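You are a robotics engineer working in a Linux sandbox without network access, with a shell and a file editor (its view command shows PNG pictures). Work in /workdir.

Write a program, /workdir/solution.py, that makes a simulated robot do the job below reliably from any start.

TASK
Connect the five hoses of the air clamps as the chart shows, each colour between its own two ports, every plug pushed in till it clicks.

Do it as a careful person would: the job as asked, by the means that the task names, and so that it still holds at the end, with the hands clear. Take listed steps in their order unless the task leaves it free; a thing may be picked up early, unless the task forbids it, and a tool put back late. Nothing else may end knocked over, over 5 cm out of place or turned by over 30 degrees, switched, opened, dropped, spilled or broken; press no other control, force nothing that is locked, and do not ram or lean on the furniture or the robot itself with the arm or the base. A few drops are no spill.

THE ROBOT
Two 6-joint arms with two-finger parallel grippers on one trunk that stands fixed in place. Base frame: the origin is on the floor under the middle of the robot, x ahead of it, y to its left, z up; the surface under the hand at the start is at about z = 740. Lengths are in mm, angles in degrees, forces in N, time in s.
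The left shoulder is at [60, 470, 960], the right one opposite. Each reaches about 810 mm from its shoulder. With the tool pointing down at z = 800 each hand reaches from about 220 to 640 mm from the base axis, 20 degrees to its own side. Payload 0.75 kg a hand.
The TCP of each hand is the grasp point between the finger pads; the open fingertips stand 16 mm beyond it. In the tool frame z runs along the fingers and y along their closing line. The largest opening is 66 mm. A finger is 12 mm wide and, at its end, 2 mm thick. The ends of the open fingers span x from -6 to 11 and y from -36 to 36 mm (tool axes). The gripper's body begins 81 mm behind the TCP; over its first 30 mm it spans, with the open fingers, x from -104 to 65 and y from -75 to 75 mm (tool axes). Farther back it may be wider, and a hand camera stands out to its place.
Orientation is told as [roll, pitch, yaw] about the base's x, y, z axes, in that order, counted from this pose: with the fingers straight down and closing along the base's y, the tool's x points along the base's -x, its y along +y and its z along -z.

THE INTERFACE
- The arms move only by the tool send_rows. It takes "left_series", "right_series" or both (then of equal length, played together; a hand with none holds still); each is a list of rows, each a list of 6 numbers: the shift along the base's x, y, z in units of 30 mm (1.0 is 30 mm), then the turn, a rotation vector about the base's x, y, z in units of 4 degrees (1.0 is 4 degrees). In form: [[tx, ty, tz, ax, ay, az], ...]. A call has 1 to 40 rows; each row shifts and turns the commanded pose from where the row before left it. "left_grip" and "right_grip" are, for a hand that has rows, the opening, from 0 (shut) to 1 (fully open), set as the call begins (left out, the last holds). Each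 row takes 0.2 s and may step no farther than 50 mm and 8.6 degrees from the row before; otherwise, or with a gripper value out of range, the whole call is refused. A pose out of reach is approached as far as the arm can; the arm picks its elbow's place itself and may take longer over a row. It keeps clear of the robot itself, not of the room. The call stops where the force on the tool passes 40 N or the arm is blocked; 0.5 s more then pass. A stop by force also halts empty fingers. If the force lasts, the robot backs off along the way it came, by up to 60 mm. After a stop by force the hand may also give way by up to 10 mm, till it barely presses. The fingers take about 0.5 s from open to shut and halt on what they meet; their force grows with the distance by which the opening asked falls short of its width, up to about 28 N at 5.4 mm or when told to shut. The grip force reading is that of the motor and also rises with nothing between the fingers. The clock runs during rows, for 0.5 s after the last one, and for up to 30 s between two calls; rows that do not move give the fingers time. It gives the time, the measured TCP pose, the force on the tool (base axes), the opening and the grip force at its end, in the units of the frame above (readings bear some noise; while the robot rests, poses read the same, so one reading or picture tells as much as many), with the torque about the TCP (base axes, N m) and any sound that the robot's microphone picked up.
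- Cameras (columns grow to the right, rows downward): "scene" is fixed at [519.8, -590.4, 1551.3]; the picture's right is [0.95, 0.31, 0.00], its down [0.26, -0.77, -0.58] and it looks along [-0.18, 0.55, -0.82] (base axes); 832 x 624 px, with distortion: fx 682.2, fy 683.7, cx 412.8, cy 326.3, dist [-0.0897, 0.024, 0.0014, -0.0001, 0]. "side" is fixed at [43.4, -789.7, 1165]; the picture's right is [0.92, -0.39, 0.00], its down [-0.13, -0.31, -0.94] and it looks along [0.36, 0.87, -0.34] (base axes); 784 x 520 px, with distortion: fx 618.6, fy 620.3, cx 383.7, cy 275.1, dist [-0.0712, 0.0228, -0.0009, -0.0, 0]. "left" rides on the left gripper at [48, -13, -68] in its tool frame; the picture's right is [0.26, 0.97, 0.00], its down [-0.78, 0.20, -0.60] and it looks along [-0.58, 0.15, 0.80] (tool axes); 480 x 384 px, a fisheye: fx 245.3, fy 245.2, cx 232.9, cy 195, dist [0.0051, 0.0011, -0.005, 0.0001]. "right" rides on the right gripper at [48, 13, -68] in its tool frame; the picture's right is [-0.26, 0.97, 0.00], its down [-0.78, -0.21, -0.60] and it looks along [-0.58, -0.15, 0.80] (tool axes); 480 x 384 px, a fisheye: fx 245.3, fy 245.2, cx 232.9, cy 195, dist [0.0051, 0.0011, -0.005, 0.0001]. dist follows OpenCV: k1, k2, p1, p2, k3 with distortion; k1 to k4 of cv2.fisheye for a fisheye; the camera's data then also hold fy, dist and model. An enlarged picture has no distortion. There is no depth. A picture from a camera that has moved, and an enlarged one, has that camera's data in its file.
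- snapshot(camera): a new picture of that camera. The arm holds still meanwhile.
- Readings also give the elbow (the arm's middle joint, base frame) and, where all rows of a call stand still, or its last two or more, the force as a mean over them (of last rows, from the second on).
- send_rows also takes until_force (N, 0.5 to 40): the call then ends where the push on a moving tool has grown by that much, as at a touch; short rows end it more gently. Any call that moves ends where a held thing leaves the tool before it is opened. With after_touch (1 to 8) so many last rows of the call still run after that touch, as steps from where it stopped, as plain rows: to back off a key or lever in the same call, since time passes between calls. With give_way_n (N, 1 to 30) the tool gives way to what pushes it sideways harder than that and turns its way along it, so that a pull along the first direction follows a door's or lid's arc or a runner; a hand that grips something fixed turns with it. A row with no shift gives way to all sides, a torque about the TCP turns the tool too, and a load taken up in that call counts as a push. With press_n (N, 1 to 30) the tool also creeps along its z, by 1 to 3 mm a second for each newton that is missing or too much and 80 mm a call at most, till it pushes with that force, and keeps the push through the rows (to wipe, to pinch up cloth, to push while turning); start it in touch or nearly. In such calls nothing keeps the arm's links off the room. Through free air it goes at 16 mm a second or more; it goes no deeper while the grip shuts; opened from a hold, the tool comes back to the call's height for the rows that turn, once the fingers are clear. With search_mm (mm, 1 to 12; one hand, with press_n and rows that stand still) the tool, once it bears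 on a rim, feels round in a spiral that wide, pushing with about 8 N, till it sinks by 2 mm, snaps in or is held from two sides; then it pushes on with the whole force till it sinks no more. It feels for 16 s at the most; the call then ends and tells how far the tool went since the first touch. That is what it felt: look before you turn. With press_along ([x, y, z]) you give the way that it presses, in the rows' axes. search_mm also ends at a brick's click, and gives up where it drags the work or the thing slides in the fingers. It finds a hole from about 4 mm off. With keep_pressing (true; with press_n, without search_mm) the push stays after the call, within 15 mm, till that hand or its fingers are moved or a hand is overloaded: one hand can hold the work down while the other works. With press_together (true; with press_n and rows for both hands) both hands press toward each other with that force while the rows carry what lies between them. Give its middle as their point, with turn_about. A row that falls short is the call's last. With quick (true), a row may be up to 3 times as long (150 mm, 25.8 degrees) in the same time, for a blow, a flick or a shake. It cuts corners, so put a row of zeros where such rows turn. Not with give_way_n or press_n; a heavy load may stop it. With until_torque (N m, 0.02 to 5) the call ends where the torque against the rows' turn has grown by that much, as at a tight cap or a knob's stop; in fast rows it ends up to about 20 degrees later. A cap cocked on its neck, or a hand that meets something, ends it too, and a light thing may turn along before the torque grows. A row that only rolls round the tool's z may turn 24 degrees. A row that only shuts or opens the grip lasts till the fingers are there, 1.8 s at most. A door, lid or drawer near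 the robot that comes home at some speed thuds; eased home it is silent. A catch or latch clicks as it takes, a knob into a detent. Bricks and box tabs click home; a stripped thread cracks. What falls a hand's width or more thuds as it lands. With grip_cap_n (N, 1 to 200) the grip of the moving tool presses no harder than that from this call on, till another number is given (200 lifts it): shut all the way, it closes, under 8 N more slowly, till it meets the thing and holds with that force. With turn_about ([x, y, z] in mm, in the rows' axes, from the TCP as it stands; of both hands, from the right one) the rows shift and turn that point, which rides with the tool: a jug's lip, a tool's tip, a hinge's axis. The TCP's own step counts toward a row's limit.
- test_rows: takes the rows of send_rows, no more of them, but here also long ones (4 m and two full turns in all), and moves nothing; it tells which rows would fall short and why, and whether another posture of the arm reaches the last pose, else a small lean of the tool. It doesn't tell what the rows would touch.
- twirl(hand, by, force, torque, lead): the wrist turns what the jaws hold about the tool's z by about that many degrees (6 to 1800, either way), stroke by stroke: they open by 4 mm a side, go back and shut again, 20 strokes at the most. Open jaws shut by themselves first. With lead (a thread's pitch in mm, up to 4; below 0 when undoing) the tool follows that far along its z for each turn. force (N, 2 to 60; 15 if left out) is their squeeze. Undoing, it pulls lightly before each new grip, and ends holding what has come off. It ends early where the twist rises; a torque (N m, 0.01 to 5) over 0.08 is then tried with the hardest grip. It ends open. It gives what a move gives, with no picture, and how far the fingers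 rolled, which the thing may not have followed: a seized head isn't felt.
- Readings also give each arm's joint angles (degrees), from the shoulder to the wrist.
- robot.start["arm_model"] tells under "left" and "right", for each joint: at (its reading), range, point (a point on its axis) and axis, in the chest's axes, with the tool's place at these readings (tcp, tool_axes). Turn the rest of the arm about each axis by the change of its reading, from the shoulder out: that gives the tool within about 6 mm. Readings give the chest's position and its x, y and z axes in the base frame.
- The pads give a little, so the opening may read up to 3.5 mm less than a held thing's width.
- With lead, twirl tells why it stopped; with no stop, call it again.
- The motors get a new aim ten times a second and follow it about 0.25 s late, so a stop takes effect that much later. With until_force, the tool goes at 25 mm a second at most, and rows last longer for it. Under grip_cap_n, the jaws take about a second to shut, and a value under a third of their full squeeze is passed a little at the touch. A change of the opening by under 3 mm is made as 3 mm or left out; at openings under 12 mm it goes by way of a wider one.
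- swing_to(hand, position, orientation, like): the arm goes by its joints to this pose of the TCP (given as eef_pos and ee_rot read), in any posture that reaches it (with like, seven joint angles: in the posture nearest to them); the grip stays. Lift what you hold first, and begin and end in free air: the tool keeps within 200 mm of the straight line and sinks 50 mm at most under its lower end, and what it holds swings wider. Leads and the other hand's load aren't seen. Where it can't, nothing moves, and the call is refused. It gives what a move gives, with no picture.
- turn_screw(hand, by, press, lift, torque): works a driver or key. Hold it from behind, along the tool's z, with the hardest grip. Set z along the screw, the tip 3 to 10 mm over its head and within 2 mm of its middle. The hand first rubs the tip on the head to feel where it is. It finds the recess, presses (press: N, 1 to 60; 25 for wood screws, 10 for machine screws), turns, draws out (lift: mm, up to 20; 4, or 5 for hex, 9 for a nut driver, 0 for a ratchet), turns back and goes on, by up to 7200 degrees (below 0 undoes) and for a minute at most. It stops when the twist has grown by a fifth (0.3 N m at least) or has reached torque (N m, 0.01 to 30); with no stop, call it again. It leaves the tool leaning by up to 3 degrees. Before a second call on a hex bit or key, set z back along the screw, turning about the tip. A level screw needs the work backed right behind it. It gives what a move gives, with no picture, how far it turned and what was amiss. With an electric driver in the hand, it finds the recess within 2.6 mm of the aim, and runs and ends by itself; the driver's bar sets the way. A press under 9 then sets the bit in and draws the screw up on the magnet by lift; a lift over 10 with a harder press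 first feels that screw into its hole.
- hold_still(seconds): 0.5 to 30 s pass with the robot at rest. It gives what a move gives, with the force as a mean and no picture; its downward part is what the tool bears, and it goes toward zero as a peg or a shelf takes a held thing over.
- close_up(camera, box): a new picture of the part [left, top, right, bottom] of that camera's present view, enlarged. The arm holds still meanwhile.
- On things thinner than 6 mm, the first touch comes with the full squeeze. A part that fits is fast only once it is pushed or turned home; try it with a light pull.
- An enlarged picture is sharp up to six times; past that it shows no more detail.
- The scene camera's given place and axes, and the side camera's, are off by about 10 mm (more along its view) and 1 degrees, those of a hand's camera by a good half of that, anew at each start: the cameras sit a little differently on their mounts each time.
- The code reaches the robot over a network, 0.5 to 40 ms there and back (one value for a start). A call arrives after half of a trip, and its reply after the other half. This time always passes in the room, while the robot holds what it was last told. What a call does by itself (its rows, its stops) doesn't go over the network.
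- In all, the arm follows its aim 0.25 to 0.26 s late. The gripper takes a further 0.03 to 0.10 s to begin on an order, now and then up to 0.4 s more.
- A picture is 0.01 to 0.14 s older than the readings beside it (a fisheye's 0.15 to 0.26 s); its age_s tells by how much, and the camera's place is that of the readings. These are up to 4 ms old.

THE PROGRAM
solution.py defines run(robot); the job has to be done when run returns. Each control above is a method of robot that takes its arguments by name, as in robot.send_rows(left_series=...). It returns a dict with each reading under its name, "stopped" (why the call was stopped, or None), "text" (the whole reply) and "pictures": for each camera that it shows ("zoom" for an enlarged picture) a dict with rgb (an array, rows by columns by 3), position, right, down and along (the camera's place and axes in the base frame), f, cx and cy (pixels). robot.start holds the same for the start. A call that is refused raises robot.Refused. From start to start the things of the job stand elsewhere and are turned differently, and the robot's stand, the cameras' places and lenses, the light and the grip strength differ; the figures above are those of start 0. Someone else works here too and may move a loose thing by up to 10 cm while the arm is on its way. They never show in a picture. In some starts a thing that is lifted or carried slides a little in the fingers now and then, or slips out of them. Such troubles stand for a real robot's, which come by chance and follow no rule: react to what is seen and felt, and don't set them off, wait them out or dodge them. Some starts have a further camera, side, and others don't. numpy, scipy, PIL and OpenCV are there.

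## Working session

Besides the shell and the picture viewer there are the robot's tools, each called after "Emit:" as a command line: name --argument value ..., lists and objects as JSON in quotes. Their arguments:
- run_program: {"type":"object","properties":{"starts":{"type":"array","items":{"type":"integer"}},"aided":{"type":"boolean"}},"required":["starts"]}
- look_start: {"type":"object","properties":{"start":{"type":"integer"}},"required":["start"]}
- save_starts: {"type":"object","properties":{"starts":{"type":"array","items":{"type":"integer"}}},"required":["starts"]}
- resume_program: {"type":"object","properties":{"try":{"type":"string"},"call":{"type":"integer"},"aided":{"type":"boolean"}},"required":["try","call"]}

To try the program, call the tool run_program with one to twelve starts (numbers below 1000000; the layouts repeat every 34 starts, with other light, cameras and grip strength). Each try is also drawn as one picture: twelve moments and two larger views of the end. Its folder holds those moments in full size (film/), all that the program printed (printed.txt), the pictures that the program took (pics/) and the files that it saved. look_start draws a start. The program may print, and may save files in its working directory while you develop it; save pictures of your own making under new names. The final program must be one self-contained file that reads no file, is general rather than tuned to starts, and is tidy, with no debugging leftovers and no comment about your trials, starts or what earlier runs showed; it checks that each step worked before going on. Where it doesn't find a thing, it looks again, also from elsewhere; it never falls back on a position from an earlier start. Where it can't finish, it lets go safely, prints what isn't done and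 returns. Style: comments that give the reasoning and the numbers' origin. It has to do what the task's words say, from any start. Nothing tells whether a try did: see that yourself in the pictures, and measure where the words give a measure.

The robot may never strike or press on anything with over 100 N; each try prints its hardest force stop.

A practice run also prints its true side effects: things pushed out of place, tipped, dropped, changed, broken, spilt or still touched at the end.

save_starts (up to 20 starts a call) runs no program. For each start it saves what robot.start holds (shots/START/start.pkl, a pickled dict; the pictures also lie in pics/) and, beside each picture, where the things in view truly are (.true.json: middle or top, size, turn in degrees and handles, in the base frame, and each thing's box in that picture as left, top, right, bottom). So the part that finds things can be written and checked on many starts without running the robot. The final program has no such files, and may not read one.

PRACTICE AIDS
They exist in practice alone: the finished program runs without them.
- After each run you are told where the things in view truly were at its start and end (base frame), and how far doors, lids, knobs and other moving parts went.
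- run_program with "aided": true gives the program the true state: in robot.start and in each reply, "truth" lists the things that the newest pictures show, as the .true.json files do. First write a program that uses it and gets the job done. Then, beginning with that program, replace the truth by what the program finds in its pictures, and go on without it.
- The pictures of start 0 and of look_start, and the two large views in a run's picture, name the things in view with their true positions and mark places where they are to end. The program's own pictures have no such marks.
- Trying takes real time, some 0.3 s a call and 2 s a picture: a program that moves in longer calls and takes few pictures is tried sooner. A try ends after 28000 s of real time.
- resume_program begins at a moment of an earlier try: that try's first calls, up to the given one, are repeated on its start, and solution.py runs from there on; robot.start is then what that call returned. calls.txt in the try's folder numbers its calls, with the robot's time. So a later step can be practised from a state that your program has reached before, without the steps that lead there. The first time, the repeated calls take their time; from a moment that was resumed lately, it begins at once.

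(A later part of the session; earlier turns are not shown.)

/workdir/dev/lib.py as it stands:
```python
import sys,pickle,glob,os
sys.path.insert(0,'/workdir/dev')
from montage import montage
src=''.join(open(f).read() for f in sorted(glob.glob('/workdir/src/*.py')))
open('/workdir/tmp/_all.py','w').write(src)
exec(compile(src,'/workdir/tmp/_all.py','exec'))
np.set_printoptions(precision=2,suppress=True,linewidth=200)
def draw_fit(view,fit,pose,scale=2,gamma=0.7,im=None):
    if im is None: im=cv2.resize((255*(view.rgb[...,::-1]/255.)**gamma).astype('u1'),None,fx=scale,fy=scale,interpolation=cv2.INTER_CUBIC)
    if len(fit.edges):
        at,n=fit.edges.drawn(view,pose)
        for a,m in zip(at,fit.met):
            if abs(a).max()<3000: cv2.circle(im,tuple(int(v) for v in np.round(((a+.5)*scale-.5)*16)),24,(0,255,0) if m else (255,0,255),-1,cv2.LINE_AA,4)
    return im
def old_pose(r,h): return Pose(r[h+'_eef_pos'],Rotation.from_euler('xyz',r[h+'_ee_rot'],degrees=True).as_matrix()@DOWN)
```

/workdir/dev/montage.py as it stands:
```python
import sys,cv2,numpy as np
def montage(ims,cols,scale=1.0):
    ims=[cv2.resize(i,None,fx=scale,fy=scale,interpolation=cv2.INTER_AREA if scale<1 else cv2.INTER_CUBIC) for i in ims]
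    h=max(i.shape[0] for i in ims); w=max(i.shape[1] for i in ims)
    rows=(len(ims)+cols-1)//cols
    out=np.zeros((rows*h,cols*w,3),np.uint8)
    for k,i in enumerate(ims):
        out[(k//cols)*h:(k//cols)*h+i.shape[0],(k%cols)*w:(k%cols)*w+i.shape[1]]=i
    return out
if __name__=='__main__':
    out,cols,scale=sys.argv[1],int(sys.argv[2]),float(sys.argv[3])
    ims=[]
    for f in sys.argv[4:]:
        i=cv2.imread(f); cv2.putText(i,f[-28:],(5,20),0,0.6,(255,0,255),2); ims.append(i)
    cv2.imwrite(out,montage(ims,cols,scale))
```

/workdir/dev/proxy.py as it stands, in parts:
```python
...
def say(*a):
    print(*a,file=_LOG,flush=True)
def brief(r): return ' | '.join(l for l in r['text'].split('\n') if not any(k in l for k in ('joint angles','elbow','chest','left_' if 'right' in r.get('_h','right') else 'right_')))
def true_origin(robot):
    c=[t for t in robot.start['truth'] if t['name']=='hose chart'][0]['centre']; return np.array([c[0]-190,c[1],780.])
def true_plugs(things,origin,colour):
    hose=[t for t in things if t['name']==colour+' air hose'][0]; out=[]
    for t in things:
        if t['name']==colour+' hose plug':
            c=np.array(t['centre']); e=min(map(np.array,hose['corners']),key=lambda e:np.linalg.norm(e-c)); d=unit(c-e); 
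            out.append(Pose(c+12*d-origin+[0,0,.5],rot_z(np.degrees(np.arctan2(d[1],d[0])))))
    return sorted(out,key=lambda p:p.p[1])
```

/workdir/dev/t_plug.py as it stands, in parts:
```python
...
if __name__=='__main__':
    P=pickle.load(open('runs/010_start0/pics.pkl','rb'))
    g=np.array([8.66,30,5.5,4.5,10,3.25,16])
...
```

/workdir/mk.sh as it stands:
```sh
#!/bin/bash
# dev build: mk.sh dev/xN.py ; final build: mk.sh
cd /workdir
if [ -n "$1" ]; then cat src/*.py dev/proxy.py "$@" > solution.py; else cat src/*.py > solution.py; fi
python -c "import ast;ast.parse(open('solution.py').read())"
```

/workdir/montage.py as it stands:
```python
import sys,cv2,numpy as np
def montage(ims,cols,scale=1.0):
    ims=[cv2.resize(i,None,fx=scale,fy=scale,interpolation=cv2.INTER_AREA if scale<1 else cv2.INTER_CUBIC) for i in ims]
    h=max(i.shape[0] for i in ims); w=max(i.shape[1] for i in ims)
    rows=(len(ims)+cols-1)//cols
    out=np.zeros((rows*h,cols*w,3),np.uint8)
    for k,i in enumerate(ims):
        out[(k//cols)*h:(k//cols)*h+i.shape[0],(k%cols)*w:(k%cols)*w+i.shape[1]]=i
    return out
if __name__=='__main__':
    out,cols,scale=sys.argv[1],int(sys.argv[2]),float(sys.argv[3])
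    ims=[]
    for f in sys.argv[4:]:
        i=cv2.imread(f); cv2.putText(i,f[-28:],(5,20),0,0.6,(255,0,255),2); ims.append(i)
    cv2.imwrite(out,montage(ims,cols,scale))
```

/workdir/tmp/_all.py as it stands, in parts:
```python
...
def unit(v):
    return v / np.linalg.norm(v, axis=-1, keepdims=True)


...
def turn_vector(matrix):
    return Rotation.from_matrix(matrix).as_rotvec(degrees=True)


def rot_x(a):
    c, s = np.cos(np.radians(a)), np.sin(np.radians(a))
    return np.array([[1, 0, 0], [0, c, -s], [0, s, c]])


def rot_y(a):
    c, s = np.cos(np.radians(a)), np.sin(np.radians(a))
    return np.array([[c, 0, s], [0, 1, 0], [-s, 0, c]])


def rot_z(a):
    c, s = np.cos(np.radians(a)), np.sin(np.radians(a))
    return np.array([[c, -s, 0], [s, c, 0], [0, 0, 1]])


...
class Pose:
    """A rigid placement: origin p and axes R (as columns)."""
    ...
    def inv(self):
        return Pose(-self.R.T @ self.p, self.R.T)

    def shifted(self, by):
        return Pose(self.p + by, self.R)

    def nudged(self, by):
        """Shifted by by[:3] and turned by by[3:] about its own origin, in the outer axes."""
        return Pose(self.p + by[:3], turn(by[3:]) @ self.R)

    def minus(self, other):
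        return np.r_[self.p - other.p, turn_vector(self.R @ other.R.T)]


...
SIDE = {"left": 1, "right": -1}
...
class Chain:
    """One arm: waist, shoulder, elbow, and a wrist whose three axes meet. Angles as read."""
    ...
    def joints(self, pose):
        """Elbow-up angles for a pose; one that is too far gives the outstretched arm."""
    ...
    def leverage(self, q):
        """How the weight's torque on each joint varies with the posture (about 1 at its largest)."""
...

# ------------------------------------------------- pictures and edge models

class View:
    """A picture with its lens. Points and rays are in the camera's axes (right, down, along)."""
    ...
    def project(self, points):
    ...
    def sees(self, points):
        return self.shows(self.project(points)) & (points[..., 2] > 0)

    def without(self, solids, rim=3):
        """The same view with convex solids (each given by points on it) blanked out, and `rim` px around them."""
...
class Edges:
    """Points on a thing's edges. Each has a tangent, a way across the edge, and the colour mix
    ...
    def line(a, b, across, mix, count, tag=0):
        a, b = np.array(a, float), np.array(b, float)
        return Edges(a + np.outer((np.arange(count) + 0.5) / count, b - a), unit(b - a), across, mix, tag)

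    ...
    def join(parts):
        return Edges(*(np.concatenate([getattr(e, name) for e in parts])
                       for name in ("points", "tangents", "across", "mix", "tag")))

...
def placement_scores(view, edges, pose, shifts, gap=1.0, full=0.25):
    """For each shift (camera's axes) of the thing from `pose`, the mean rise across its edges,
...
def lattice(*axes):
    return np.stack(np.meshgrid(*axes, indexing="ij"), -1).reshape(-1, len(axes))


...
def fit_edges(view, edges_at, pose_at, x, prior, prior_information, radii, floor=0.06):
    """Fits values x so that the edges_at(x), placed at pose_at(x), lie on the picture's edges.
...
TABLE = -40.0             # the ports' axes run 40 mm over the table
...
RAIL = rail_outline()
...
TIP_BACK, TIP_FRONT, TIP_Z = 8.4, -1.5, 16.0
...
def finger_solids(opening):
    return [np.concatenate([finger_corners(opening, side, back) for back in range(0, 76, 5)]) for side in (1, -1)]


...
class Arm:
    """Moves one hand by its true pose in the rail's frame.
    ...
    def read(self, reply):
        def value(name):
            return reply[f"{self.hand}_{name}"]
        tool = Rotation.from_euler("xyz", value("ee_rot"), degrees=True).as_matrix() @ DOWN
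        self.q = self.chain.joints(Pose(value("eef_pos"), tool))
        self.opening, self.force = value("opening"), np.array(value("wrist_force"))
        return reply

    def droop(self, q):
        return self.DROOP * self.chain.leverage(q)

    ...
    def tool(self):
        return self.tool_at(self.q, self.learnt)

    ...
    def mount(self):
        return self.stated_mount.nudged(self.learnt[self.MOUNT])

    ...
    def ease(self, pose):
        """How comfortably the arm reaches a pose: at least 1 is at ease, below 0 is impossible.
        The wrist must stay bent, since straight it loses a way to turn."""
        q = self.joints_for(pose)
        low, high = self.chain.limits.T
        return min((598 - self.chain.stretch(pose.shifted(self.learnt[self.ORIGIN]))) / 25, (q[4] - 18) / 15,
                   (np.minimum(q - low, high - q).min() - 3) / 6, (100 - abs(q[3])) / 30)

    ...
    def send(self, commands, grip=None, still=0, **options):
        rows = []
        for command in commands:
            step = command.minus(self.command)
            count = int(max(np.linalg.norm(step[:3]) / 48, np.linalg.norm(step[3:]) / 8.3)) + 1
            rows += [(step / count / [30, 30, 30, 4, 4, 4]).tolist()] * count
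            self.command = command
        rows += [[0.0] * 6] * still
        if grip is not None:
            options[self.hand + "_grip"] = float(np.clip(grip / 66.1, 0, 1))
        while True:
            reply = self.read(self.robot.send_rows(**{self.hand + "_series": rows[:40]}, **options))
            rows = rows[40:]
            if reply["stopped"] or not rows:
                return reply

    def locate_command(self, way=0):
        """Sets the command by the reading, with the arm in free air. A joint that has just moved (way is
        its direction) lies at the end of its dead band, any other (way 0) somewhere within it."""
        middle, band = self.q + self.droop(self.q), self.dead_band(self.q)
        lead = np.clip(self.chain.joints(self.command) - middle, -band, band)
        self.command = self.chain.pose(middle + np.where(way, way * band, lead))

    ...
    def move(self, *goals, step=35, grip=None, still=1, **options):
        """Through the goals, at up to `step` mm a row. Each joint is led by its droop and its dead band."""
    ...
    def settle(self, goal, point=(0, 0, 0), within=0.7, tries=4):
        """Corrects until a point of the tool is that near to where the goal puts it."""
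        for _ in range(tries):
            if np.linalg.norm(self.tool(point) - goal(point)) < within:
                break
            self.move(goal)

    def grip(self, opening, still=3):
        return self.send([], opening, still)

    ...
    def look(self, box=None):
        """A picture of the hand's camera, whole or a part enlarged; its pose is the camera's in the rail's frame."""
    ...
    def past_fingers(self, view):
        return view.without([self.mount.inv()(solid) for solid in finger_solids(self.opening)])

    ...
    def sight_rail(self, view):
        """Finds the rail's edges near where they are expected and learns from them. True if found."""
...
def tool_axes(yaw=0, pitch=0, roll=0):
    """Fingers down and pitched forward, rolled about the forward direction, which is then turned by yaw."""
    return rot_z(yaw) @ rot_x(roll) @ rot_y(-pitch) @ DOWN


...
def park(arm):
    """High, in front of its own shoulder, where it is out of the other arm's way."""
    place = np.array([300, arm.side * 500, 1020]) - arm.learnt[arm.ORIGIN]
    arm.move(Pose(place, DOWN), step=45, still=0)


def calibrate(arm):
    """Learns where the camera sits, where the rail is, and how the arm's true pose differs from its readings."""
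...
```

View /workdir/tmp/a.png

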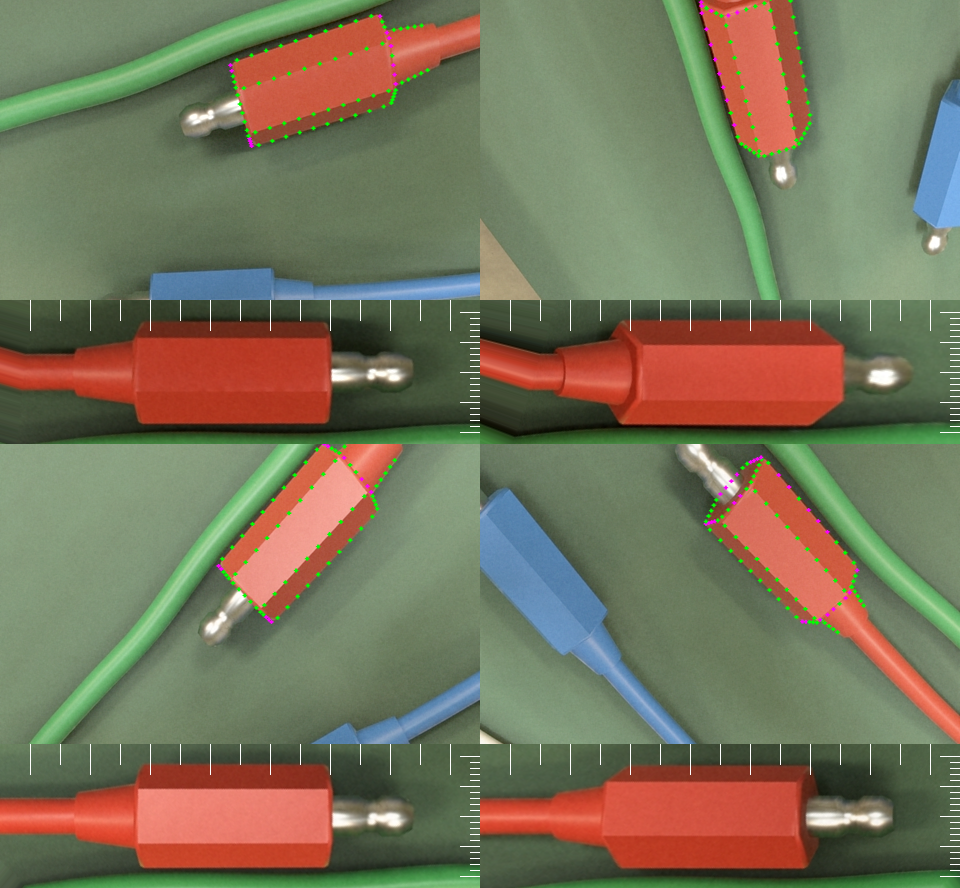

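```bash
cd /workdir && cat > src/f_plug.py <<'EOF'


# ----------------------------------------------------------------- the plug
# A plug's frame: the origin is the middle of the hexagonal body's front, x runs toward the steel nipple.
# Sizes measured in close-ups: nipple 14 mm, body 32 mm and 15 across flats, boot 10 mm, hose 6 mm thick.

NIPPLE, BODY, BOOT, HEX_RADIUS, HOSE_RADIUS, HOSE_LENGTH = 14.0, 32.0, 10.0, 8.66, 3.0, 420.0
LYING = TABLE + 7.5       # height of the axis of a plug on the table
# The mix of log r, g and b that is higher on each hose than on the green table or the dark fingers.
MIX = {"red": (1, -1, 0), "blue": (-1, 0, 1), "white": (0.5, 0, 0.5), "yellow": (0.7, 0.3, -1), "green": (-0.5, 1, -0.5)}


def hexagon(x, radius=HEX_RADIUS):
    angle = np.radians(np.arange(7) * 60)
    return np.stack([np.full(7, x), radius * np.cos(angle), radius * np.sin(angle)], 1)


def plug_solid():
    return np.r_[hexagon(0), hexagon(-BODY), hexagon(NIPPLE, 3), hexagon(-BODY - BOOT, 4)]


def plug_outline(eye, colour):
    """The edges of a plug that are seen from `eye`: its outline, and the creases between its faces."""
    front, rear = hexagon(-0.6), hexagon(0.6 - BODY)      # the body's ends are chamfered
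    normals = unit((front[:-1] + front[1:]) * [0, 1, 1])
    facing = normals @ eye > 7.5
    axis, parts = np.array([1.0, 0, 0]), []

    def add(a, b, inward, one_seen, other_seen, count):
        if one_seen != other_seen:
            parts.append(Edges.line(a, b, inward, MIX[colour], count, "outline"))
        elif one_seen:
            parts.append(Edges.line(a, b, inward, (0, 0, 0), count, "crease"))

    for k in range(6):
        radial = front[k] * [0, 1, 1]
        inward = -radial if facing[k - 1] != facing[k] else np.cross(radial, axis)
        add(rear[k], front[k], unit(inward), facing[k - 1], facing[k], 10)
        for corners, way in ((front, 1), (rear, -1)):
            end_seen = way * (eye[0] - corners[0, 0]) > 0
            add(corners[k], corners[k + 1], -normals[k] if end_seen else -way * axis, facing[k], end_seen, 4)
    toward = unit(eye * [0, 1, 1])
    for way in (1, -1):
        rim = way * np.cross(axis, toward)
        parts.append(Edges.line(4.9 * rim - (BODY + 2) * axis, 3.95 * rim - (BODY + BOOT - 1) * axis, -rim,
                                MIX[colour], 5, "outline"))
    return Edges.join(parts)
EOF
cat > dev/t_held.py <<'EOF'
from lib import *
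P=pickle.load(open('runs/010_start0/pics.pkl','rb'))
G=np.array([3.5,0,10.5])
nom=Pose(G,tool_axes(0,20).T)@Pose([19,0,0])
def fit_held(v,mount,opening,colour):
    cam=mount.inv()
    def pose(x): return nom@Pose([-19,0,0])@Pose(x[:3],rot_z(x[5])@rot_y(x[4])@rot_x(x[3]))@Pose([19,0,0])
    vv=v
    def edges(x):
        pl=cam@pose(x); E=plug_outline(pl.inv().p,colour)
        # hidden by a finger: ray to the point leaves the gap while it is within the finger's outline
        pts=pose(x)(E.points); t=np.linspace(0,.7,30)[:,None,None]; Q=pts+t*(mount.p-pts); back=TIP_Z-Q[...,2]
        ins=(back>0)&(Q[...,0]>TIP_FRONT-.36*back-.7)&(Q[...,0]<TIP_BACK+.2*back+.7)&(abs(Q[...,1])>opening/2+.1*back-.5)
        return E[~ins.any(0)]
    best=(-1,None)
    for roll in range(-30,30,6):
      for pitch in range(-12,13,4):
        x=np.array([0,0,0,roll,pitch,0.]); sh=lattice(np.arange(-8,8.1,1),[-.5,0,.5],np.arange(-4,4.1,.5))
        sc=placement_scores(v,edges(x),cam@pose(x),sh@(cam@nom).R.T,2)
        if sc.max()>best[0]: best=(sc.max(),np.r_[sh[sc.argmax()],roll,pitch,0])
    f=fit_edges(v,edges,lambda x:cam@pose(x),best[1],np.r_[0,0,0,best[1][3],0,0],np.diag(np.array([5,.5,3,20,8,1.5])**-2.),(5,3,2,2))
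    return f,pose(f.x),best
ims=[]
import time
for p in P[6:]:
    v=View(p[1]); cam=Pose(p[2],p[3]); tool=Pose(p[4],p[5]); t=time.time()
    f,held,b=fit_held(v,tool.inv()@cam,p[6],'green')
    print(p[0],'%.2f'%b[0],b[1],f.x,'%.2f'%f.met.mean(),'tip',held([14,0,0]),(tool@held)([14,0,0]),'%.1f'%(time.time()-t))
    im=draw_fit(v,f,cam.inv()@tool@held,1)
    c=v.project((cam.inv()@tool@held)([11,0,0])); cv2.circle(im,tuple(c.astype(int)),int(3*v.f[0]/np.linalg.norm((cam.inv()@tool@held)([11,0,0]))),(0,0,255))
    ims.append(im[:400,60:400])
cv2.imwrite('tmp/a.png',montage(ims[1:4]+ims[-1:],4))
EOF
python dev/t_held.py
```

```text
down 0.68 [-3.   0.5  1.   0.   0.   0. ] [-2.05  0.28  0.24  0.81  0.18  0.29] 0.65 tip [-25.63   0.45  20.95] [-174.64 -296.18  -32.77] 0.7
closed 0.75 [-2.   0.   0.5  0.   0.   0. ] [-1.34 -0.07  0.31  0.31 -0.43  0.07] 0.71 tip [-26.44  -0.03  20.8 ] [-175.   -295.64  -32.24] 0.5
lifted 0.77 [-1.  0.  0.  0.  0.  0.] [-1.15 -0.11  0.18  0.24 -0.45  0.26] 0.76 tip [-26.58   0.03  20.99] [-174.3  -295.13   37.19] 0.6
front60 0.70 [-1.  0.  0.  0.  0.  0.] [-1.11 -0.08  0.18  0.37 -0.65 -0.15] 0.66 tip [-26.65  -0.17  20.89] [ -60.21 -299.78   33.63] 0.5
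front30 0.69 [ 0.  -0.5 -1.   0.  -4.   0. ] [-0.75 -0.37 -0.5  -0.75 -2.83  0.13] 0.58 tip [-27.16  -0.29  20.46] [ -30.41 -300.57   -0.96] 0.6
front15 0.69 [ 0.  -0.5 -1.   0.  -4.   0. ] [-0.83 -0.38 -0.51 -0.77 -2.88  0.1 ] 0.62 tip [-27.09  -0.32  20.41] [ -17.04 -300.83    0.71] 0.6
front5 0.68 [ 0.  -0.5 -1.   0.  -4.   0. ] [-0.88 -0.41 -0.5  -1.07 -3.09  0.02] 0.58 tip [-27.08  -0.4   20.27] [  -7.52 -300.89    1.72] 0.6
z 0.47 [-1.  0.  0.  0.  0.  0.] [-1.35  0.03  0.36  0.86 -0.35 -0.32] 0.47 tip [-26.43  -0.15  20.8 ] [  -7.95 -300.65    1.  ] 0.6
```

View /workdir/tmp/a.png

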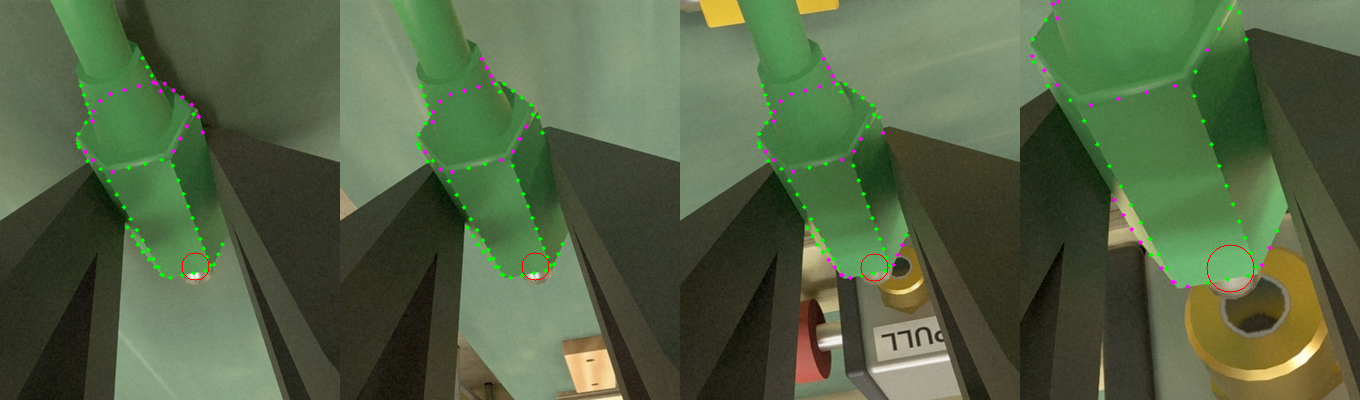

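```bash
cd /workdir && sed -i 's/Pose(c+12\*d-origin/Pose(c+14*d-origin/' dev/proxy.py && python - <<'EOF'
s=open('/workdir/dev/proxy.py').read()
a=s.index('def brief'); b=s.index('def true_origin')
s=s[:a]+'''def brief(r,h):
    out=f"F{np.array(r[h+'_wrist_force'])} M{np.array(r[h+'_moment'])} o{r[h+'_opening']}"
    for l in r['text'].split('\\n'):
        if not l.startswith(('t:','left','right','chest')): out+=' ## '+l
    return out
'''+s[b:]
open('/workdir/dev/proxy.py','w').write(s)
EOF
cat > dev/x3.py <<'EOF'
def experiment(robot):
    arms={h:Arm(robot,h) for h in SIDE}
    O=true_origin(robot)
    park(arms['left']); a=arms['right']; calibrate(a)
    plug=true_plugs(robot.start['truth'],O,'green')[0]
    G=np.array([3.5,0,10.5]); pics=[]
    def grasp(plug,pitch=20,at=-18):
        R=plug.R@tool_axes(0,pitch); return Pose(plug([at,0,0])-R@G,R)
    def pic(tag,box=(130,100,350,300)):
        v=a.look(box); pics.append((tag,robot.last['pictures']['zoom'],v.pose.p,v.pose.R,a.tool.p,a.tool.R,a.opening,robot.last.get('truth')))
        say('   truth',[np.array(t['centre'])-O for t in robot.last.get('truth',[]) if t['name']=='green hose plug']); return v
    g=grasp(plug); held=g.inv()@plug
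    def rep(tag,r): say(tag,'tip',(a.tool@held)([14,0,0]),turn_vector((a.tool@held).R),'lag',a.chain.joints(a.command)-a.q-a.droop(a.q),brief(r,a.hand))
    a.move(g.shifted([0,0,60]),grip=30)
    a.move(g.shifted([0,0,25])); a.move(g,step=8); a.settle(g)
    rep('closed',a.grip(0,4)); a.move(g.shifted([0,0,70]),step=15); pic('lifted')
    h=Pose([-14,-300,0])@held.inv()
    a.move(h.shifted([-60,0,30])); a.move(h.shifted([-25,0,0]),step=10)
    say('sight',a.sight_rail(a.past_fingers(pic('front')).without([a.mount.inv()(held(plug_solid()))])))
    for off in ((0,0),(1.5,0),(2.5,0),(3.5,0),(-2.5,0),(0,2.5),(0,-2.5),(0,3.5),(0,-3.5)):
        o=np.r_[0,off]
        a.move(h.shifted(o+[-12,0,0]),step=10); a.move(h.shifted(o+[-3,0,0]),step=5); a.settle(h.shifted(o+[-3,0,0]),held([14,0,0]),.5)
        rep('at %s'%(off,),robot.last); keep=a.command
        for k in range(3): rep('  push',a.send([a.command.shifted([3.5,0,0])],still=1))
        rep('  back',a.send([keep.shifted([-12,0,0])],still=1))
    a.move(h.shifted([-12,0,0]),step=10); a.move(h.shifted([-3,0,0]),step=5); a.settle(h.shifted([-3,0,0]),held([14,0,0]),.5); pic('before')
    for k in range(16):
        r=a.send([a.command.shifted([4,0,0])],still=1); rep('  push',r)
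        if r['stopped'] or a.force[0]<-34: break
    pic('in')
    for k in range(k-2): rep('  pull',a.send([a.command.shifted([-4,0,0])],still=1))
    pic('pulled'); rep('open',a.grip(28)); pic('open'); a.locate_command(); a.move(a.tool.shifted([-10,0,50])); pic('up')
    pickle.dump(pics,open('pics.pkl','wb'))
EOF
./mk.sh dev/x3.py
```

```text
(no output)
```

Emit:
run_program --starts '[0]' --aided true

```text
start 0: the program ran to its end; ended at 157 s after 141 calls; force stops 0; side effects: none; picture: runs/011_start0/film.png
truly, at the start (base frame, mm): green air hose middle [317.0, -69.0, 744.0]; green hose plug middle [308.0, 167.0, 747.0], turned -44.0 degrees; green hose plug middle [327.0, -305.0, 747.0], turned 23.0 degrees; red air hose middle [330.0, 148.0, 744.0]; red hose plug middle [327.0, 384.0, 747.0], turned -35.0 degrees; red hose plug middle [332.0, -88.0, 747.0], turned -88.0 degrees; yellow air hose middle [448.0, -116.0, 744.0]; yellow hose plug middle [485.0, 117.0, 747.0], turned 136.0 degrees; yellow hose plug middle [411.0, -349.0, 747.0], turned 114.0 degrees; blue air hose middle [421.0, 107.0, 746.0]; blue hose plug middle [456.0, 340.0, 747.0], turned 71.0 degrees; blue hose plug middle [375.0, -124.0, 747.0], turned -20.0 degrees; white air hose middle [421.0, 16.0, 745.0]; white hose plug middle [402.0, 251.0, 747.0], turned 4.0 degrees; white hose plug middle [421.0, -219.0, 747.0], turned 178.0 degrees; hose chart middle [693.0, -35.0, 963.0], turned -90.0 degrees
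truly, at the end (base frame, mm): green air hose middle [250.0, -273.0, 673.0]; green hose plug middle [190.0, -276.0, 467.0], turned 144.0 degrees; green hose plug middle [416.0, -323.0, 751.0], turned -139.0 degrees; red air hose middle [330.0, 148.0, 744.0]; red hose plug middle [327.0, 384.0, 747.0], turned -35.0 degrees; red hose plug middle [332.0, -88.0, 747.0], turned -88.0 degrees; yellow air hose middle [447.0, -115.0, 744.0]; yellow hose plug middle [485.0, 118.0, 747.0], turned 34.0 degrees; yellow hose plug middle [383.0, -340.0, 747.0], turned 135.0 degrees; blue air hose middle [421.0, 107.0, 746.0]; blue hose plug middle [456.0, 340.0, 747.0], turned 71.0 degrees; blue hose plug middle [375.0, -124.0, 747.0], turned -20.0 degrees; white air hose middle [421.0, 16.0, 745.0]; white hose plug middle [402.0, 251.0, 747.0], turned 4.0 degrees; white hose plug middle [421.0, -219.0, 747.0], turned 178.0 degrees; yellow featherboard middle [432.0, -640.0, 746.0], turned -90.0 degrees
```

```bash
cd /workdir && cat runs/011_start0/dev.txt | sed 's/  */ /g; s/\[ /[/g' | awk '/^at|^ push|^ back/{ if (NR<50) {sub(/lag \[[^]]*\]/,""); sub(/M\[[^]]*\]/,"")} } {print}' | cut -c1-260
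```

```text
closed tip [-175.09 -298.53 -32.5 ] [-0.25 -0. -87.31] lag [-0.17 0.59 0.28 -0.18 0.2 -0.15] F[0.5 2.4 2.5] M[-0.03 -0.04 -0.14] o15.7
 truth [array([-195., 193., -33.]), array([-177., -269., 38.])]
 truth [array([-233., 62., -32.]), array([-53., -300., -1.])]
sight True
at (0, 0) tip [-3.06 -299.6 0.04] [0.27 -0.32 -0.15]  F[0.1 0. 3.8]  o15.7
 push tip [-4.61 -299.69 -3.26] [0.17 0.06 0.01]  F[-5.5 -1.4 1.6]  o15.7
 push tip [-2.4 -298.07 -3.79] [0.09 0.15 0.39]  F[-7.4 -2.1 1.5]  o15.7
 push tip [1.74 -297.39 -4.08] [0.21 0.24 0.45]  F[-8.7 -1.4 2.1]  o15.7
 back tip [-17.34 -301.91 -9.87] [-0.38 0.76 0.09]  F[7.2 2.9 -4.8]  o15.7
at (1.5, 0) tip [-3.06 -297.8 -0.01] [-0.08 -0.12 0.33]  F[6.1 2.9 -4.5]  o15.7
 push tip [-2.57 -298.99 0.09] [0.01 -0.11 -0.03]  F[-2.7 0.1 -3.3]  o15.7
 push tip [1.81 -298.5 3.2 ] [0.14 -0.42 0.12]  F[-5.5 -1. -1. ]  o15.7
 push tip [1.95 -298.47 3.35] [0.16 -0.12 0.15]  F[-12.8 -2.8 2.7]  o15.7
 back tip [-12.45 -303.04 0.79] [-0.14 -0.3 -0.33]  F[8.8 2.1 -4.3]  o15.7
at (2.5, 0) tip [-2.3 -296.33 -0.08] [0.3 -0.11 -0.03]  F[1. 1.8 1.5]  o15.7
 push tip [-3.11 -297.83 -2.05] [0.12 0.38 0.02]  F[-7.7 -2.5 2.8]  o15.7
 push tip [0.84 -297.56 -2.5 ] [0.23 0.38 -0.03]  F[-8.7 -2.5 1.7]  o15.7
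 push tip [2.58 -297.6 -2.51] [0.15 0.58 -0.04]  F[-9.6 -2.1 3.6]  o15.7
 back tip [-14.93 -303.17 -7.88] [-0.34 0.98 -0.27]  F[8.4 2.3 -4.9]  o15.7
at (3.5, 0) tip [-3.71 -294.92 -0.67] [0.22 0.4 0.07]  F[-0.7 0. -6.4]  o15.7
 push tip [0.42 -292.76 2.55] [0.24 -0.11 0.68]  F[-2. -0.4 -3.2]  o15.7
 push tip [2.3 -291.57 4.45] [0.27 -0.1 0.7 ]  F[-6. -2.3 -0.5]  o15.7
 push tip [7.38 -288.52 8.55] [0.58 -0.71 1.02]  F[-6.8 -1.8 1.4]  o15.7
 back tip [-10.67 -293.48 3.62] [0. -0.29 0.75]  F[8.3 4. -5.1]  o15.7
at (-2.5, 0) tip [-3.32 -302.74 -0.22] [-0.06 0.48 -0.23]  F[-7.3 -1.6 1.5]  o15.7
 push tip [-0.2 -302.88 0.25] [0.05 0.38 -0.49]  F[-7.6 -2.5 3.1]  o15.7
 push tip [2.8 -301.73 0.07] [0.08 0.58 -0.36]  F[-8.9 -1.5 1.7]  o15.7
 push tip [4.59 -300.45 -1.28] [-0.01 0.68 -0.18]  F[-10.1 -1.4 1.9]  o15.7
 back tip [-12.98 -306.78 -5.59] [-0.49 1.1 -0.81]  F[8.7 1.6 -5.2]  o15.7
at (0, 2.5) tip [-2.83 -300.82 2.48] [-0.16 -0.12 0.21]  F[-5.7 -2.3 2.8]  o15.7
 push tip [-0.6 -299.59 1.6 ] [-0.15 -0.13 0.32]  F[-7.4 -3. 1.3]  o15.7
 push tip [2.4 -297.89 0.52] [-0.22 0.07 0.61]  F[-9.3 -2.9 1.8]  o15.7
 push tip [3.13 -298.46 -0.74] [-0.31 0.36 0.59]  F[-10.1 -3.9 1.9]  o15.7
 back tip [-13.06 -300.38 -3.02] [-0.78 0.58 0.68]  F[8.2 2.3 -5.2]  o15.7
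at (0, -2.5) tip [-2.99 -299.67 -2.29] [0.09 -0.05 0.28]  F[-0.9 -1.4 -4.4]  o15.7
 push tip [0.97 -298.33 0.83] [0.3 -0.42 -0.03]  F[-3. -0.8 -3.5]  o15.7
 push tip [1.81 -297.79 1.71] [0.23 -0.22 0.06]  F[-7.5 -3.1 -1. ]  o15.7
 push tip [1.85 -297.64 1.91] [0.08 0.29 0.04]  F[-15.9 -5.3 2.3]  o15.7
 back tip [-10.76 -298.08 2.86] [-0.03 -0.59 0.12]  F[7.8 2.6 -4.6]  o15.7
at (0, 3.5) tip [-3.28 -299.92 4.17] [-0.13 0.08 0.34]  F[-6.2 -2.9 1.1]  o15.7
 push tip [-0.34 -298.58 4.24] [-0.12 -0.02 0.45]  F[-7.1 -3. 2.6]  o15.7
 push tip [2.05 -297.25 3.76] [-0.1 0.18 0.57]  F[-10.1 -3.9 1.2]  o15.7
 push tip [1.92 -296.53 1.83] [-0.27 0.77 0.74]  F[-12.3 -3.8 3.3]  o15.7
 back tip [-12.18 -298.72 -0.6 ] [-0.19 0.68 0.41]  F[7.7 2.5 -5. ]  o15.7
at (0, -3.5) tip [-1.8 -300.55 -2.91] [0.27 -0.02 -0.45]  F[-5.6 -3.4 3.1]  o15.7
 push tip [1.82 -298.45 -2.63] [0.38 -0.24 -0.01]  F[-7.1 -3. 2.2]  o15.7
 push tip [2.7 -298.09 -2.57] [0.22 0.16 0.06]  F[-12.7 -3.8 6.8]  o15.7
 push tip [3.02 -297.86 -5.99] [0.04 0.56 0.1 ]  F[-15. -4. 4.4]  o15.7
 back tip [-11.28 -299.55 -9.12] [-0.27 0.18 0.11]  F[8. 1.7 -4.8]  o15.7
 truth [array([-243., 47., -32.]), array([-32., -300., 1.])]
 push tip [-2.2 -301.23 0.37] [0.22 0.18 -0.34] lag [-0.22 -0.14 -0.29 0.08 -0.09 -0.45] F[-3.7 0.7 -4. ] M[0.07 -0.13 -0.08] o15.7
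 push tip [2.3 -300.34 3.63] [0.43 -0.22 -0.36] lag [-0.31 0.34 -0.42 0.19 -0.01 -0.68] F[-8.3 -0.7 0.8] M[0.1 -0.02 -0.02] o15.7
 push tip [2.42 -300.36 3.46] [0.35 0.08 -0.37] lag [-0.51 0.72 -1.03 0.24 -0.15 -0.93] F[-13.8 -4. 3.5] M[0.09 -0.19 -0.05] o15.7
 push tip [2.59 -300.06 0.52] [0.09 0.68 -0.15] lag [-0.73 0.63 -1.38 0.23 -0.37 -0.9 ] F[-18.4 -4.1 3.5] M[0.06 -0.18 -0.03] o15.7
 push tip [3.38 -300.17 -2.35] [-0.09 1.17 -0.09] lag [-0.87 0.51 -1.72 0.28 -0.47 -1.02] F[-19.3 -3. 2.6] M[0.07 -0.09 -0.05] o15.4
 push tip [4.28 -300.19 -4.85] [-0.16 1.76 0.01] lag [-0.94 0.43 -1.98 -0.12 -0.68 -0.65] F[-20.8 -4.4 1.1] M[0.04 -0.08 -0.03] o15.0
 push tip [5.27 -300.25 -6.38] [-0.34 2.17 -0.03] lag [-1.1 0.49 -2.31 0.03 -0.9 -0.97] F[-25.5 -5.2 3. ] M[0.05 -0.15 -0.03] o14.0
 push tip [6.21 -300.33 -8.32] [-0.5 2.77 -0.05] lag [-1.22 0.47 -2.5 -0.14 -1.33 -0.93] F[-29.3 -6.1 5.8] M[0.09 -0.22 -0.06] o14.0
 push tip [8.22 -300.37 -11.47] [-0.58 3.27 -0.05] lag [-1.26 0.18 -2.58 -0.28 -1.46 -0.87] F[-32. -7.5 5.7] M[0.07 -0.26 -0.03] o14.0
 push tip [9.38 -300.68 -13.15] [-0.74 3.77 -0.07] lag [-1.36 0.19 -2.82 -0.29 -1.79 -0.95] F[-33.8 -7.9 5. ] M[0.02 -0.19 -0.06] o14.0
 push tip [11.62 -300.48 -15.64] [-0.83 4.16 0.02] lag [-1.41 -0.01 -2.92 -0.36 -1.88 -0.87] F[-34.9 -8.4 2.9] M[0.07 -0.21 -0.04] o14.0
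 truth [array([-253., 46., -32.]), array([-21., -300., -11.])]
 pull tip [11.72 -300.48 -15.83] [-0.83 4.16 0.02] lag [-1.21 -0.55 -1.94 -0.77 -2.25 -0.25] F[-21.3 -2.9 0.9] M[-0.1 0.24 -0.07] o14.0
 pull tip [11.99 -300.61 -15.98] [-0.84 3.86 -0. ] lag [-1.04 -1.04 -1.18 -0.73 -2.21 -0.11] F[-10.1 2. -0.4] M[-0.33 0.44 -0.06] o14.0
 pull tip [12.08 -300.38 -15.74] [-0.68 3.25 0.01] lag [-0.9 -1.38 -0.77 -0.54 -1.64 -0.16] F[-2.9 2.8 -4.6] M[-0.23 0.42 -0.04] o14.0
 pull tip [12.36 -300.41 -13.14] [-0.51 2.55 0.03] lag [-0.71 -1.37 -0.4 -0.4 -1.26 -0.08] F[1.2 2.9 -7.8] M[-0.21 0.39 -0.02] o14.0
 pull tip [17.99 -298.75 -1.97] [0.13 0.34 0.19] lag [-0.48 -0.52 0.05 0.22 -0.22 -0.34] F[5.5 4.3 -4.4] M[-0.13 0.32 0.03] o14.0
 pull tip [17.42 -299.6 1.62] [0.3 -0.36 0.12] lag [-0.24 -0.26 0.19 0.43 0.12 -0.36] F[7.7 4.2 -3.3] M[-0.08 0.19 0. ] o14.0
 pull tip [15.42 -300.68 1.15] [0.28 -0.45 -0.1 ] lag [-0.05 -0.53 0.5 0.55 0.15 -0.48] F[8. 3.2 -4.1] M[-0.07 0.18 0.02] o14.0
 pull tip [11.71 -302.6 2.35] [0.36 -0.46 -0.18] lag [0.26 -0.32 0.39 0.11 0.16 0.13] F[8.6 1.3 -2.9] M[-0.07 0.19 0.05] o14.0
 truth [array([-296., 9., -109.]), array([-21., -302., 5.])]
open tip [11.33 -303.21 2.29] [0.17 -0.44 -0.35] lag [0.2 -0.3 0.35 0.62 0.01 -0.49] F[6.4 1.6 -3.4] M[0.06 -0.04 0.04] o28.0
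 truth [array([-324., -216., -304.]), array([-75., -280., -28.])]
 truth [array([-313., -243., -313.]), array([-87., -288., -29.])]
```

```bash
cd /workdir && cat > dev/t_stiff.py <<'EOF'
from lib import *
run=sys.argv[1]; h=sys.argv[2]
L=pickle.load(open(f'runs/{run}/log.pkl','rb')); st=L[0][2]; ch=Chain(h,st)
DROOP=Arm.DROOP
q=ch.joints(old_pose(st,h)); cmd=ch.pose(q+DROOP*ch.leverage(q))
D=[]
for n,kw,r in L[1:]:
    if n=='send_rows' and h+'_series' in kw:
        for row in kw[h+'_series']: cmd=cmd.nudged(np.array(row)*[30,30,30,4,4,4])
        q=ch.joints(old_pose(r,h)); P=ch.pose(q)
        J=np.stack([ch.pose(q+d).minus(P)/1e-3 for d in np.eye(6)*1e-3],1)  # mm/deg, deg/deg
        W=np.r_[np.array(r[h+'_wrist_force'])/1000*180/np.pi,r[h+'_moment']]
        D.append(np.r_[r['t'],ch.joints(cmd)-q-DROOP*ch.leverage(q),-J.T@W])
D=np.array(D); D=D[D[:,0]>60]
import matplotlib; matplotlib.use('Agg'); import matplotlib.pyplot as plt
f,ax=plt.subplots(2,3,figsize=(11,6))
for j in range(6):
    k=np.polyfit(D[:,7+j],D[:,1+j],1); print(j,'deg/Nm',k,'res',np.std(D[:,1+j]-np.polyval(k,D[:,7+j])))
    ax.flat[j].scatter(D[:,7+j],D[:,1+j],c=D[:,0],s=8); ax.flat[j].grid()
plt.tight_layout(); plt.savefig('tmp/a.png',dpi=80)
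EOF
python dev/t_stiff.py 011_start0 right
```

```text
Traceback (most recent call last):
  File "/workdir/dev/t_stiff.py", line 15, in <module>
    import matplotlib; matplotlib.use('Agg'); import matplotlib.pyplot as plt
    ^^^^^^^^^^^^^^^^^
ModuleNotFoundError: No module named 'matplotlib'
```

```bash
cd /workdir && cat >> dev/lib.py <<'EOF'
def scatter(x,y,c=None,size=(330,260),title=''):
    im=np.full((size[1],size[0],3),255,'u1'); x=np.asarray(x,float);y=np.asarray(y,float)
    fx=lambda v:((v-x.min())/(np.ptp(x)+1e-9)*(size[0]-30)+15); fy=lambda v:(size[1]-20-(v-y.min())/(np.ptp(y)+1e-9)*(size[1]-40))
    cv2.line(im,(int(fx(0)),0),(int(fx(0)),size[1]),(200,200,200)); cv2.line(im,(0,int(fy(0))),(size[0],int(fy(0))),(200,200,200))
    c=np.zeros(len(x)) if c is None else (np.asarray(c,float)-np.min(c))/(np.ptp(c)+1e-9)
    for a,b,k in zip(fx(x),fy(y),c): cv2.circle(im,(int(a),int(b)),2,(int(255*(1-k)),0,int(255*k)),-1)
    cv2.putText(im,f'{title} x {x.min():.1f}..{x.max():.1f} y {y.min():.1f}..{y.max():.1f}',(3,12),0,.42,(0,0,0))
    return im
EOF
python - <<'EOF'
s=open('/workdir/dev/t_stiff.py').read()
s=s[:s.index('import matplotlib')]+'''ims=[]
for j in range(6):
    k=np.polyfit(D[:,7+j],D[:,1+j],1); print(j,'deg/Nm',k,'res',np.std(D[:,1+j]-np.polyval(k,D[:,7+j])))
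    ims.append(scatter(D[:,7+j],D[:,1+j],D[:,0],title=str(j)))
cv2.imwrite('tmp/a.png',montage(ims,3))
'''
open('/workdir/dev/t_stiff.py','w').write(s)
EOF
python dev/t_stiff.py 011_start0 right
```

```text
0 deg/Nm [0.73 0.02] res 0.25885644553676446
1 deg/Nm [ 0.24 -0.09] res 0.5446891699974897
2 deg/Nm [0.21 0.1 ] res 0.18383686472692365
3 deg/Nm [0.37 0.33] res 0.40705588544826404
4 deg/Nm [0.2  0.01] res 0.5076788709922297
5 deg/Nm [ 2.85 -0.32] res 0.4569464823991505
```

View /workdir/tmp/a.png

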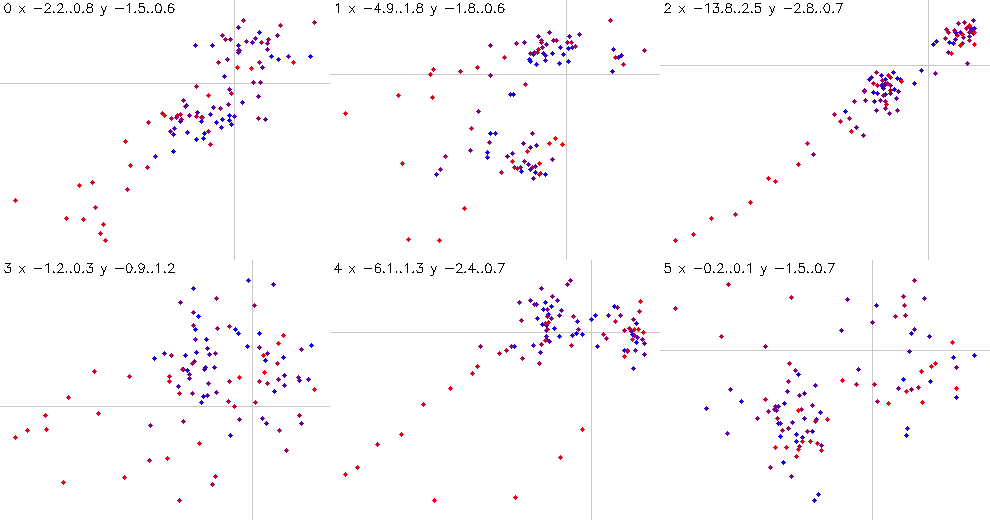

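```bash
cd /workdir && python - <<'EOF'
import sys; sys.path.insert(0,'dev')
from lib import *
P=pickle.load(open('runs/011_start0/pics.pkl','rb'))
ims=[]
for p in P[1:6]:
    v=View(p[1]); cam=Pose(p[2],p[3]); tool=Pose(p[4],p[5]); m=tool.inv()@cam
    v=v.without([m.inv()(s) for s in finger_solids(p[6])])
    E=RAIL[v.sees(cam.inv()(RAIL.points))&(RAIL.tag=='label')]
    sh=lattice(np.arange(-8,8,.5),np.arange(-8,8,.5),np.arange(-8,8,2))
    sc=placement_scores(v,E,cam.inv(),sh,2); x0=np.r_[-cam.R@sh[sc.argmax()],0,0,0]
    f=fit_edges(v,lambda x:E,lambda x:cam.nudged(x).inv(),x0,np.zeros(6),np.diag([.01]*3+[1]*3),(4,3,2))
    print(p[0],f.x,f.met.mean(),'tcp shift',(cam.nudged(f.x)@m.inv()).p-tool.p)
    ims.append(draw_fit(v,f,cam.nudged(f.x).inv(),1)[:,80:400])
cv2.imwrite('tmp/a.png',montage(ims,5,.8))
EOF
```

```text
front [-0.61 -0.57 -1.26  0.04  0.05 -0.05] 0.95 tcp shift [-0.65 -0.6  -1.32]
before [-0.27 -0.07  0.18  0.1   0.01 -0.05] 1.0 tcp shift [-0.29 -0.05  0.15]
in [ 0.12  0.08  0.33  0.26  0.05 -0.12] 1.0 tcp shift [0.07 0.15 0.24]
pulled [-0.04  0.5   0.49  0.12  0.05 -0.09] 0.8823529411764706 tcp shift [-0.09  0.49  0.41]
open [0.28 0.08 0.78 0.18 0.35 0.09] 1.0 tcp shift [0.08 0.28 0.4 ]
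```

View /workdir/tmp/a.png

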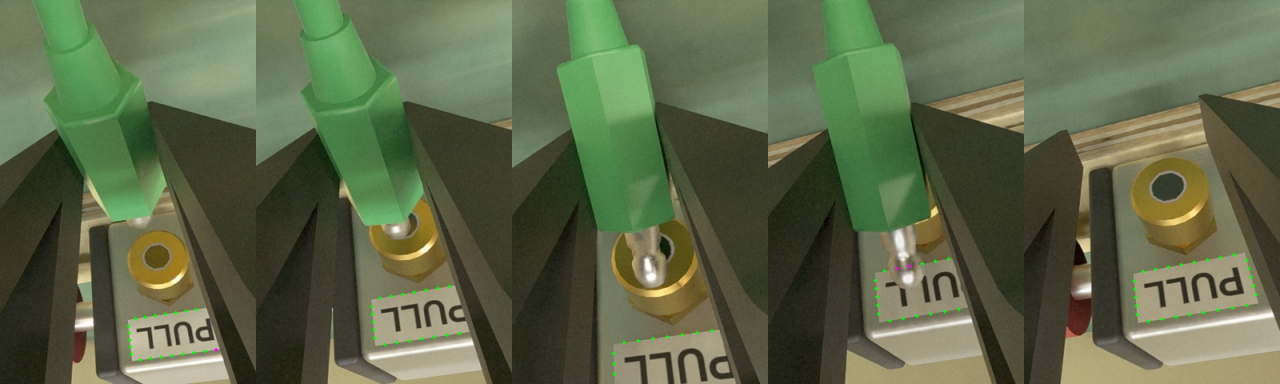

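```bash
cd /workdir && cat > dev/x4.py <<'EOF'
def experiment(robot):
    arms={h:Arm(robot,h) for h in SIDE}
    out=[]
    park(arms['left'])
    for h in ('right','left'):
        a=arms[h]; calibrate(a)
        G=np.array([3.5,0,10.5]); R=tool_axes(0,30)
        g=Pose(np.array([4,a.side*92,0])-R@G,R); say(a.ease(g))
        a.move(g.shifted([-30,0,40]),grip=34); a.move(g.shifted([-15,0,0]),step=10); a.move(g,step=5); a.settle(g); a.grip(0,4)
        q0=a.q+a.droop(a.q)
        for j,amp in enumerate((2.4,2.4,2.4,4,4,5)):
            for k in (.33,.67,1,.5,0,-.33,-.67,-1,-.5,0):
                d=np.zeros(6); d[j]=amp*k
                r=a.send([a.chain.pose(q0+d)],still=3)
                P=a.chain.pose(a.q); J=np.stack([a.chain.pose(a.q+e).minus(P)/1e-3 for e in np.eye(6)*1e-3],1)
                W=np.r_[np.array(r[h+'_mean force'])/1000*180/np.pi,r[h+'_moment']]
                lag=a.chain.joints(a.command)-a.q-a.droop(a.q)
                out.append((h,j,k,lag,-J.T@W,a.q)); say(h,j,k,'lag',lag,'tau',-J.T@W,a.tool.p-g.p,r[h+'_mean force'],r['stopped'] or '')
                if r['stopped']: a.locate_command()
        a.grip(34); a.locate_command(); a.move(g.shifted([-30,0,60])); park(a)
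    pickle.dump(out,open('out.pkl','wb'))
EOF
./mk.sh dev/x4.py
```

```text
(no output)
```

Emit:
run_program --starts '[0]'

```text
start 0: the program ran to its end; ended at 243 s after 168 calls; force stops 0; side effects: none; picture: runs/012_start0/film.png
truly, at the start (base frame, mm): green air hose middle [317.0, -69.0, 744.0]; green hose plug middle [308.0, 167.0, 747.0], turned -44.0 degrees; green hose plug middle [327.0, -305.0, 747.0], turned 23.0 degrees; red air hose middle [330.0, 148.0, 744.0]; red hose plug middle [327.0, 384.0, 747.0], turned -35.0 degrees; red hose plug middle [332.0, -88.0, 747.0], turned -88.0 degrees; yellow air hose middle [448.0, -116.0, 744.0]; yellow hose plug middle [485.0, 117.0, 747.0], turned 136.0 degrees; yellow hose plug middle [411.0, -349.0, 747.0], turned 114.0 degrees; blue air hose middle [421.0, 107.0, 746.0]; blue hose plug middle [456.0, 340.0, 747.0], turned 71.0 degrees; blue hose plug middle [375.0, -124.0, 747.0], turned -20.0 degrees; white air hose middle [421.0, 16.0, 745.0]; white hose plug middle [402.0, 251.0, 747.0], turned 4.0 degrees; white hose plug middle [421.0, -219.0, 747.0], turned 178.0 degrees; hose chart middle [693.0, -35.0, 963.0], turned -90.0 degrees
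truly, at the end (base frame, mm): green air hose middle [317.0, -69.0, 744.0]; green hose plug middle [308.0, 167.0, 747.0], turned -44.0 degrees; green hose plug middle [327.0, -305.0, 747.0], turned 23.0 degrees; red air hose middle [330.0, 148.0, 744.0]; red hose plug middle [327.0, 384.0, 747.0], turned -35.0 degrees; red hose plug middle [332.0, -88.0, 747.0], turned -88.0 degrees; yellow air hose middle [448.0, -116.0, 744.0]; yellow hose plug middle [485.0, 117.0, 747.0], turned 136.0 degrees; yellow hose plug middle [411.0, -349.0, 747.0], turned 114.0 degrees; blue air hose middle [421.0, 107.0, 746.0]; blue hose plug middle [456.0, 340.0, 747.0], turned 71.0 degrees; blue hose plug middle [375.0, -124.0, 747.0], turned -20.0 degrees; white air hose middle [421.0, 16.0, 745.0]; white hose plug middle [402.0, 251.0, 747.0], turned 4.0 degrees; white hose plug middle [421.0, -219.0, 747.0], turned 178.0 degrees; wooden riser middle [335.0, -640.0, 746.0], turned -90.0 degrees
```

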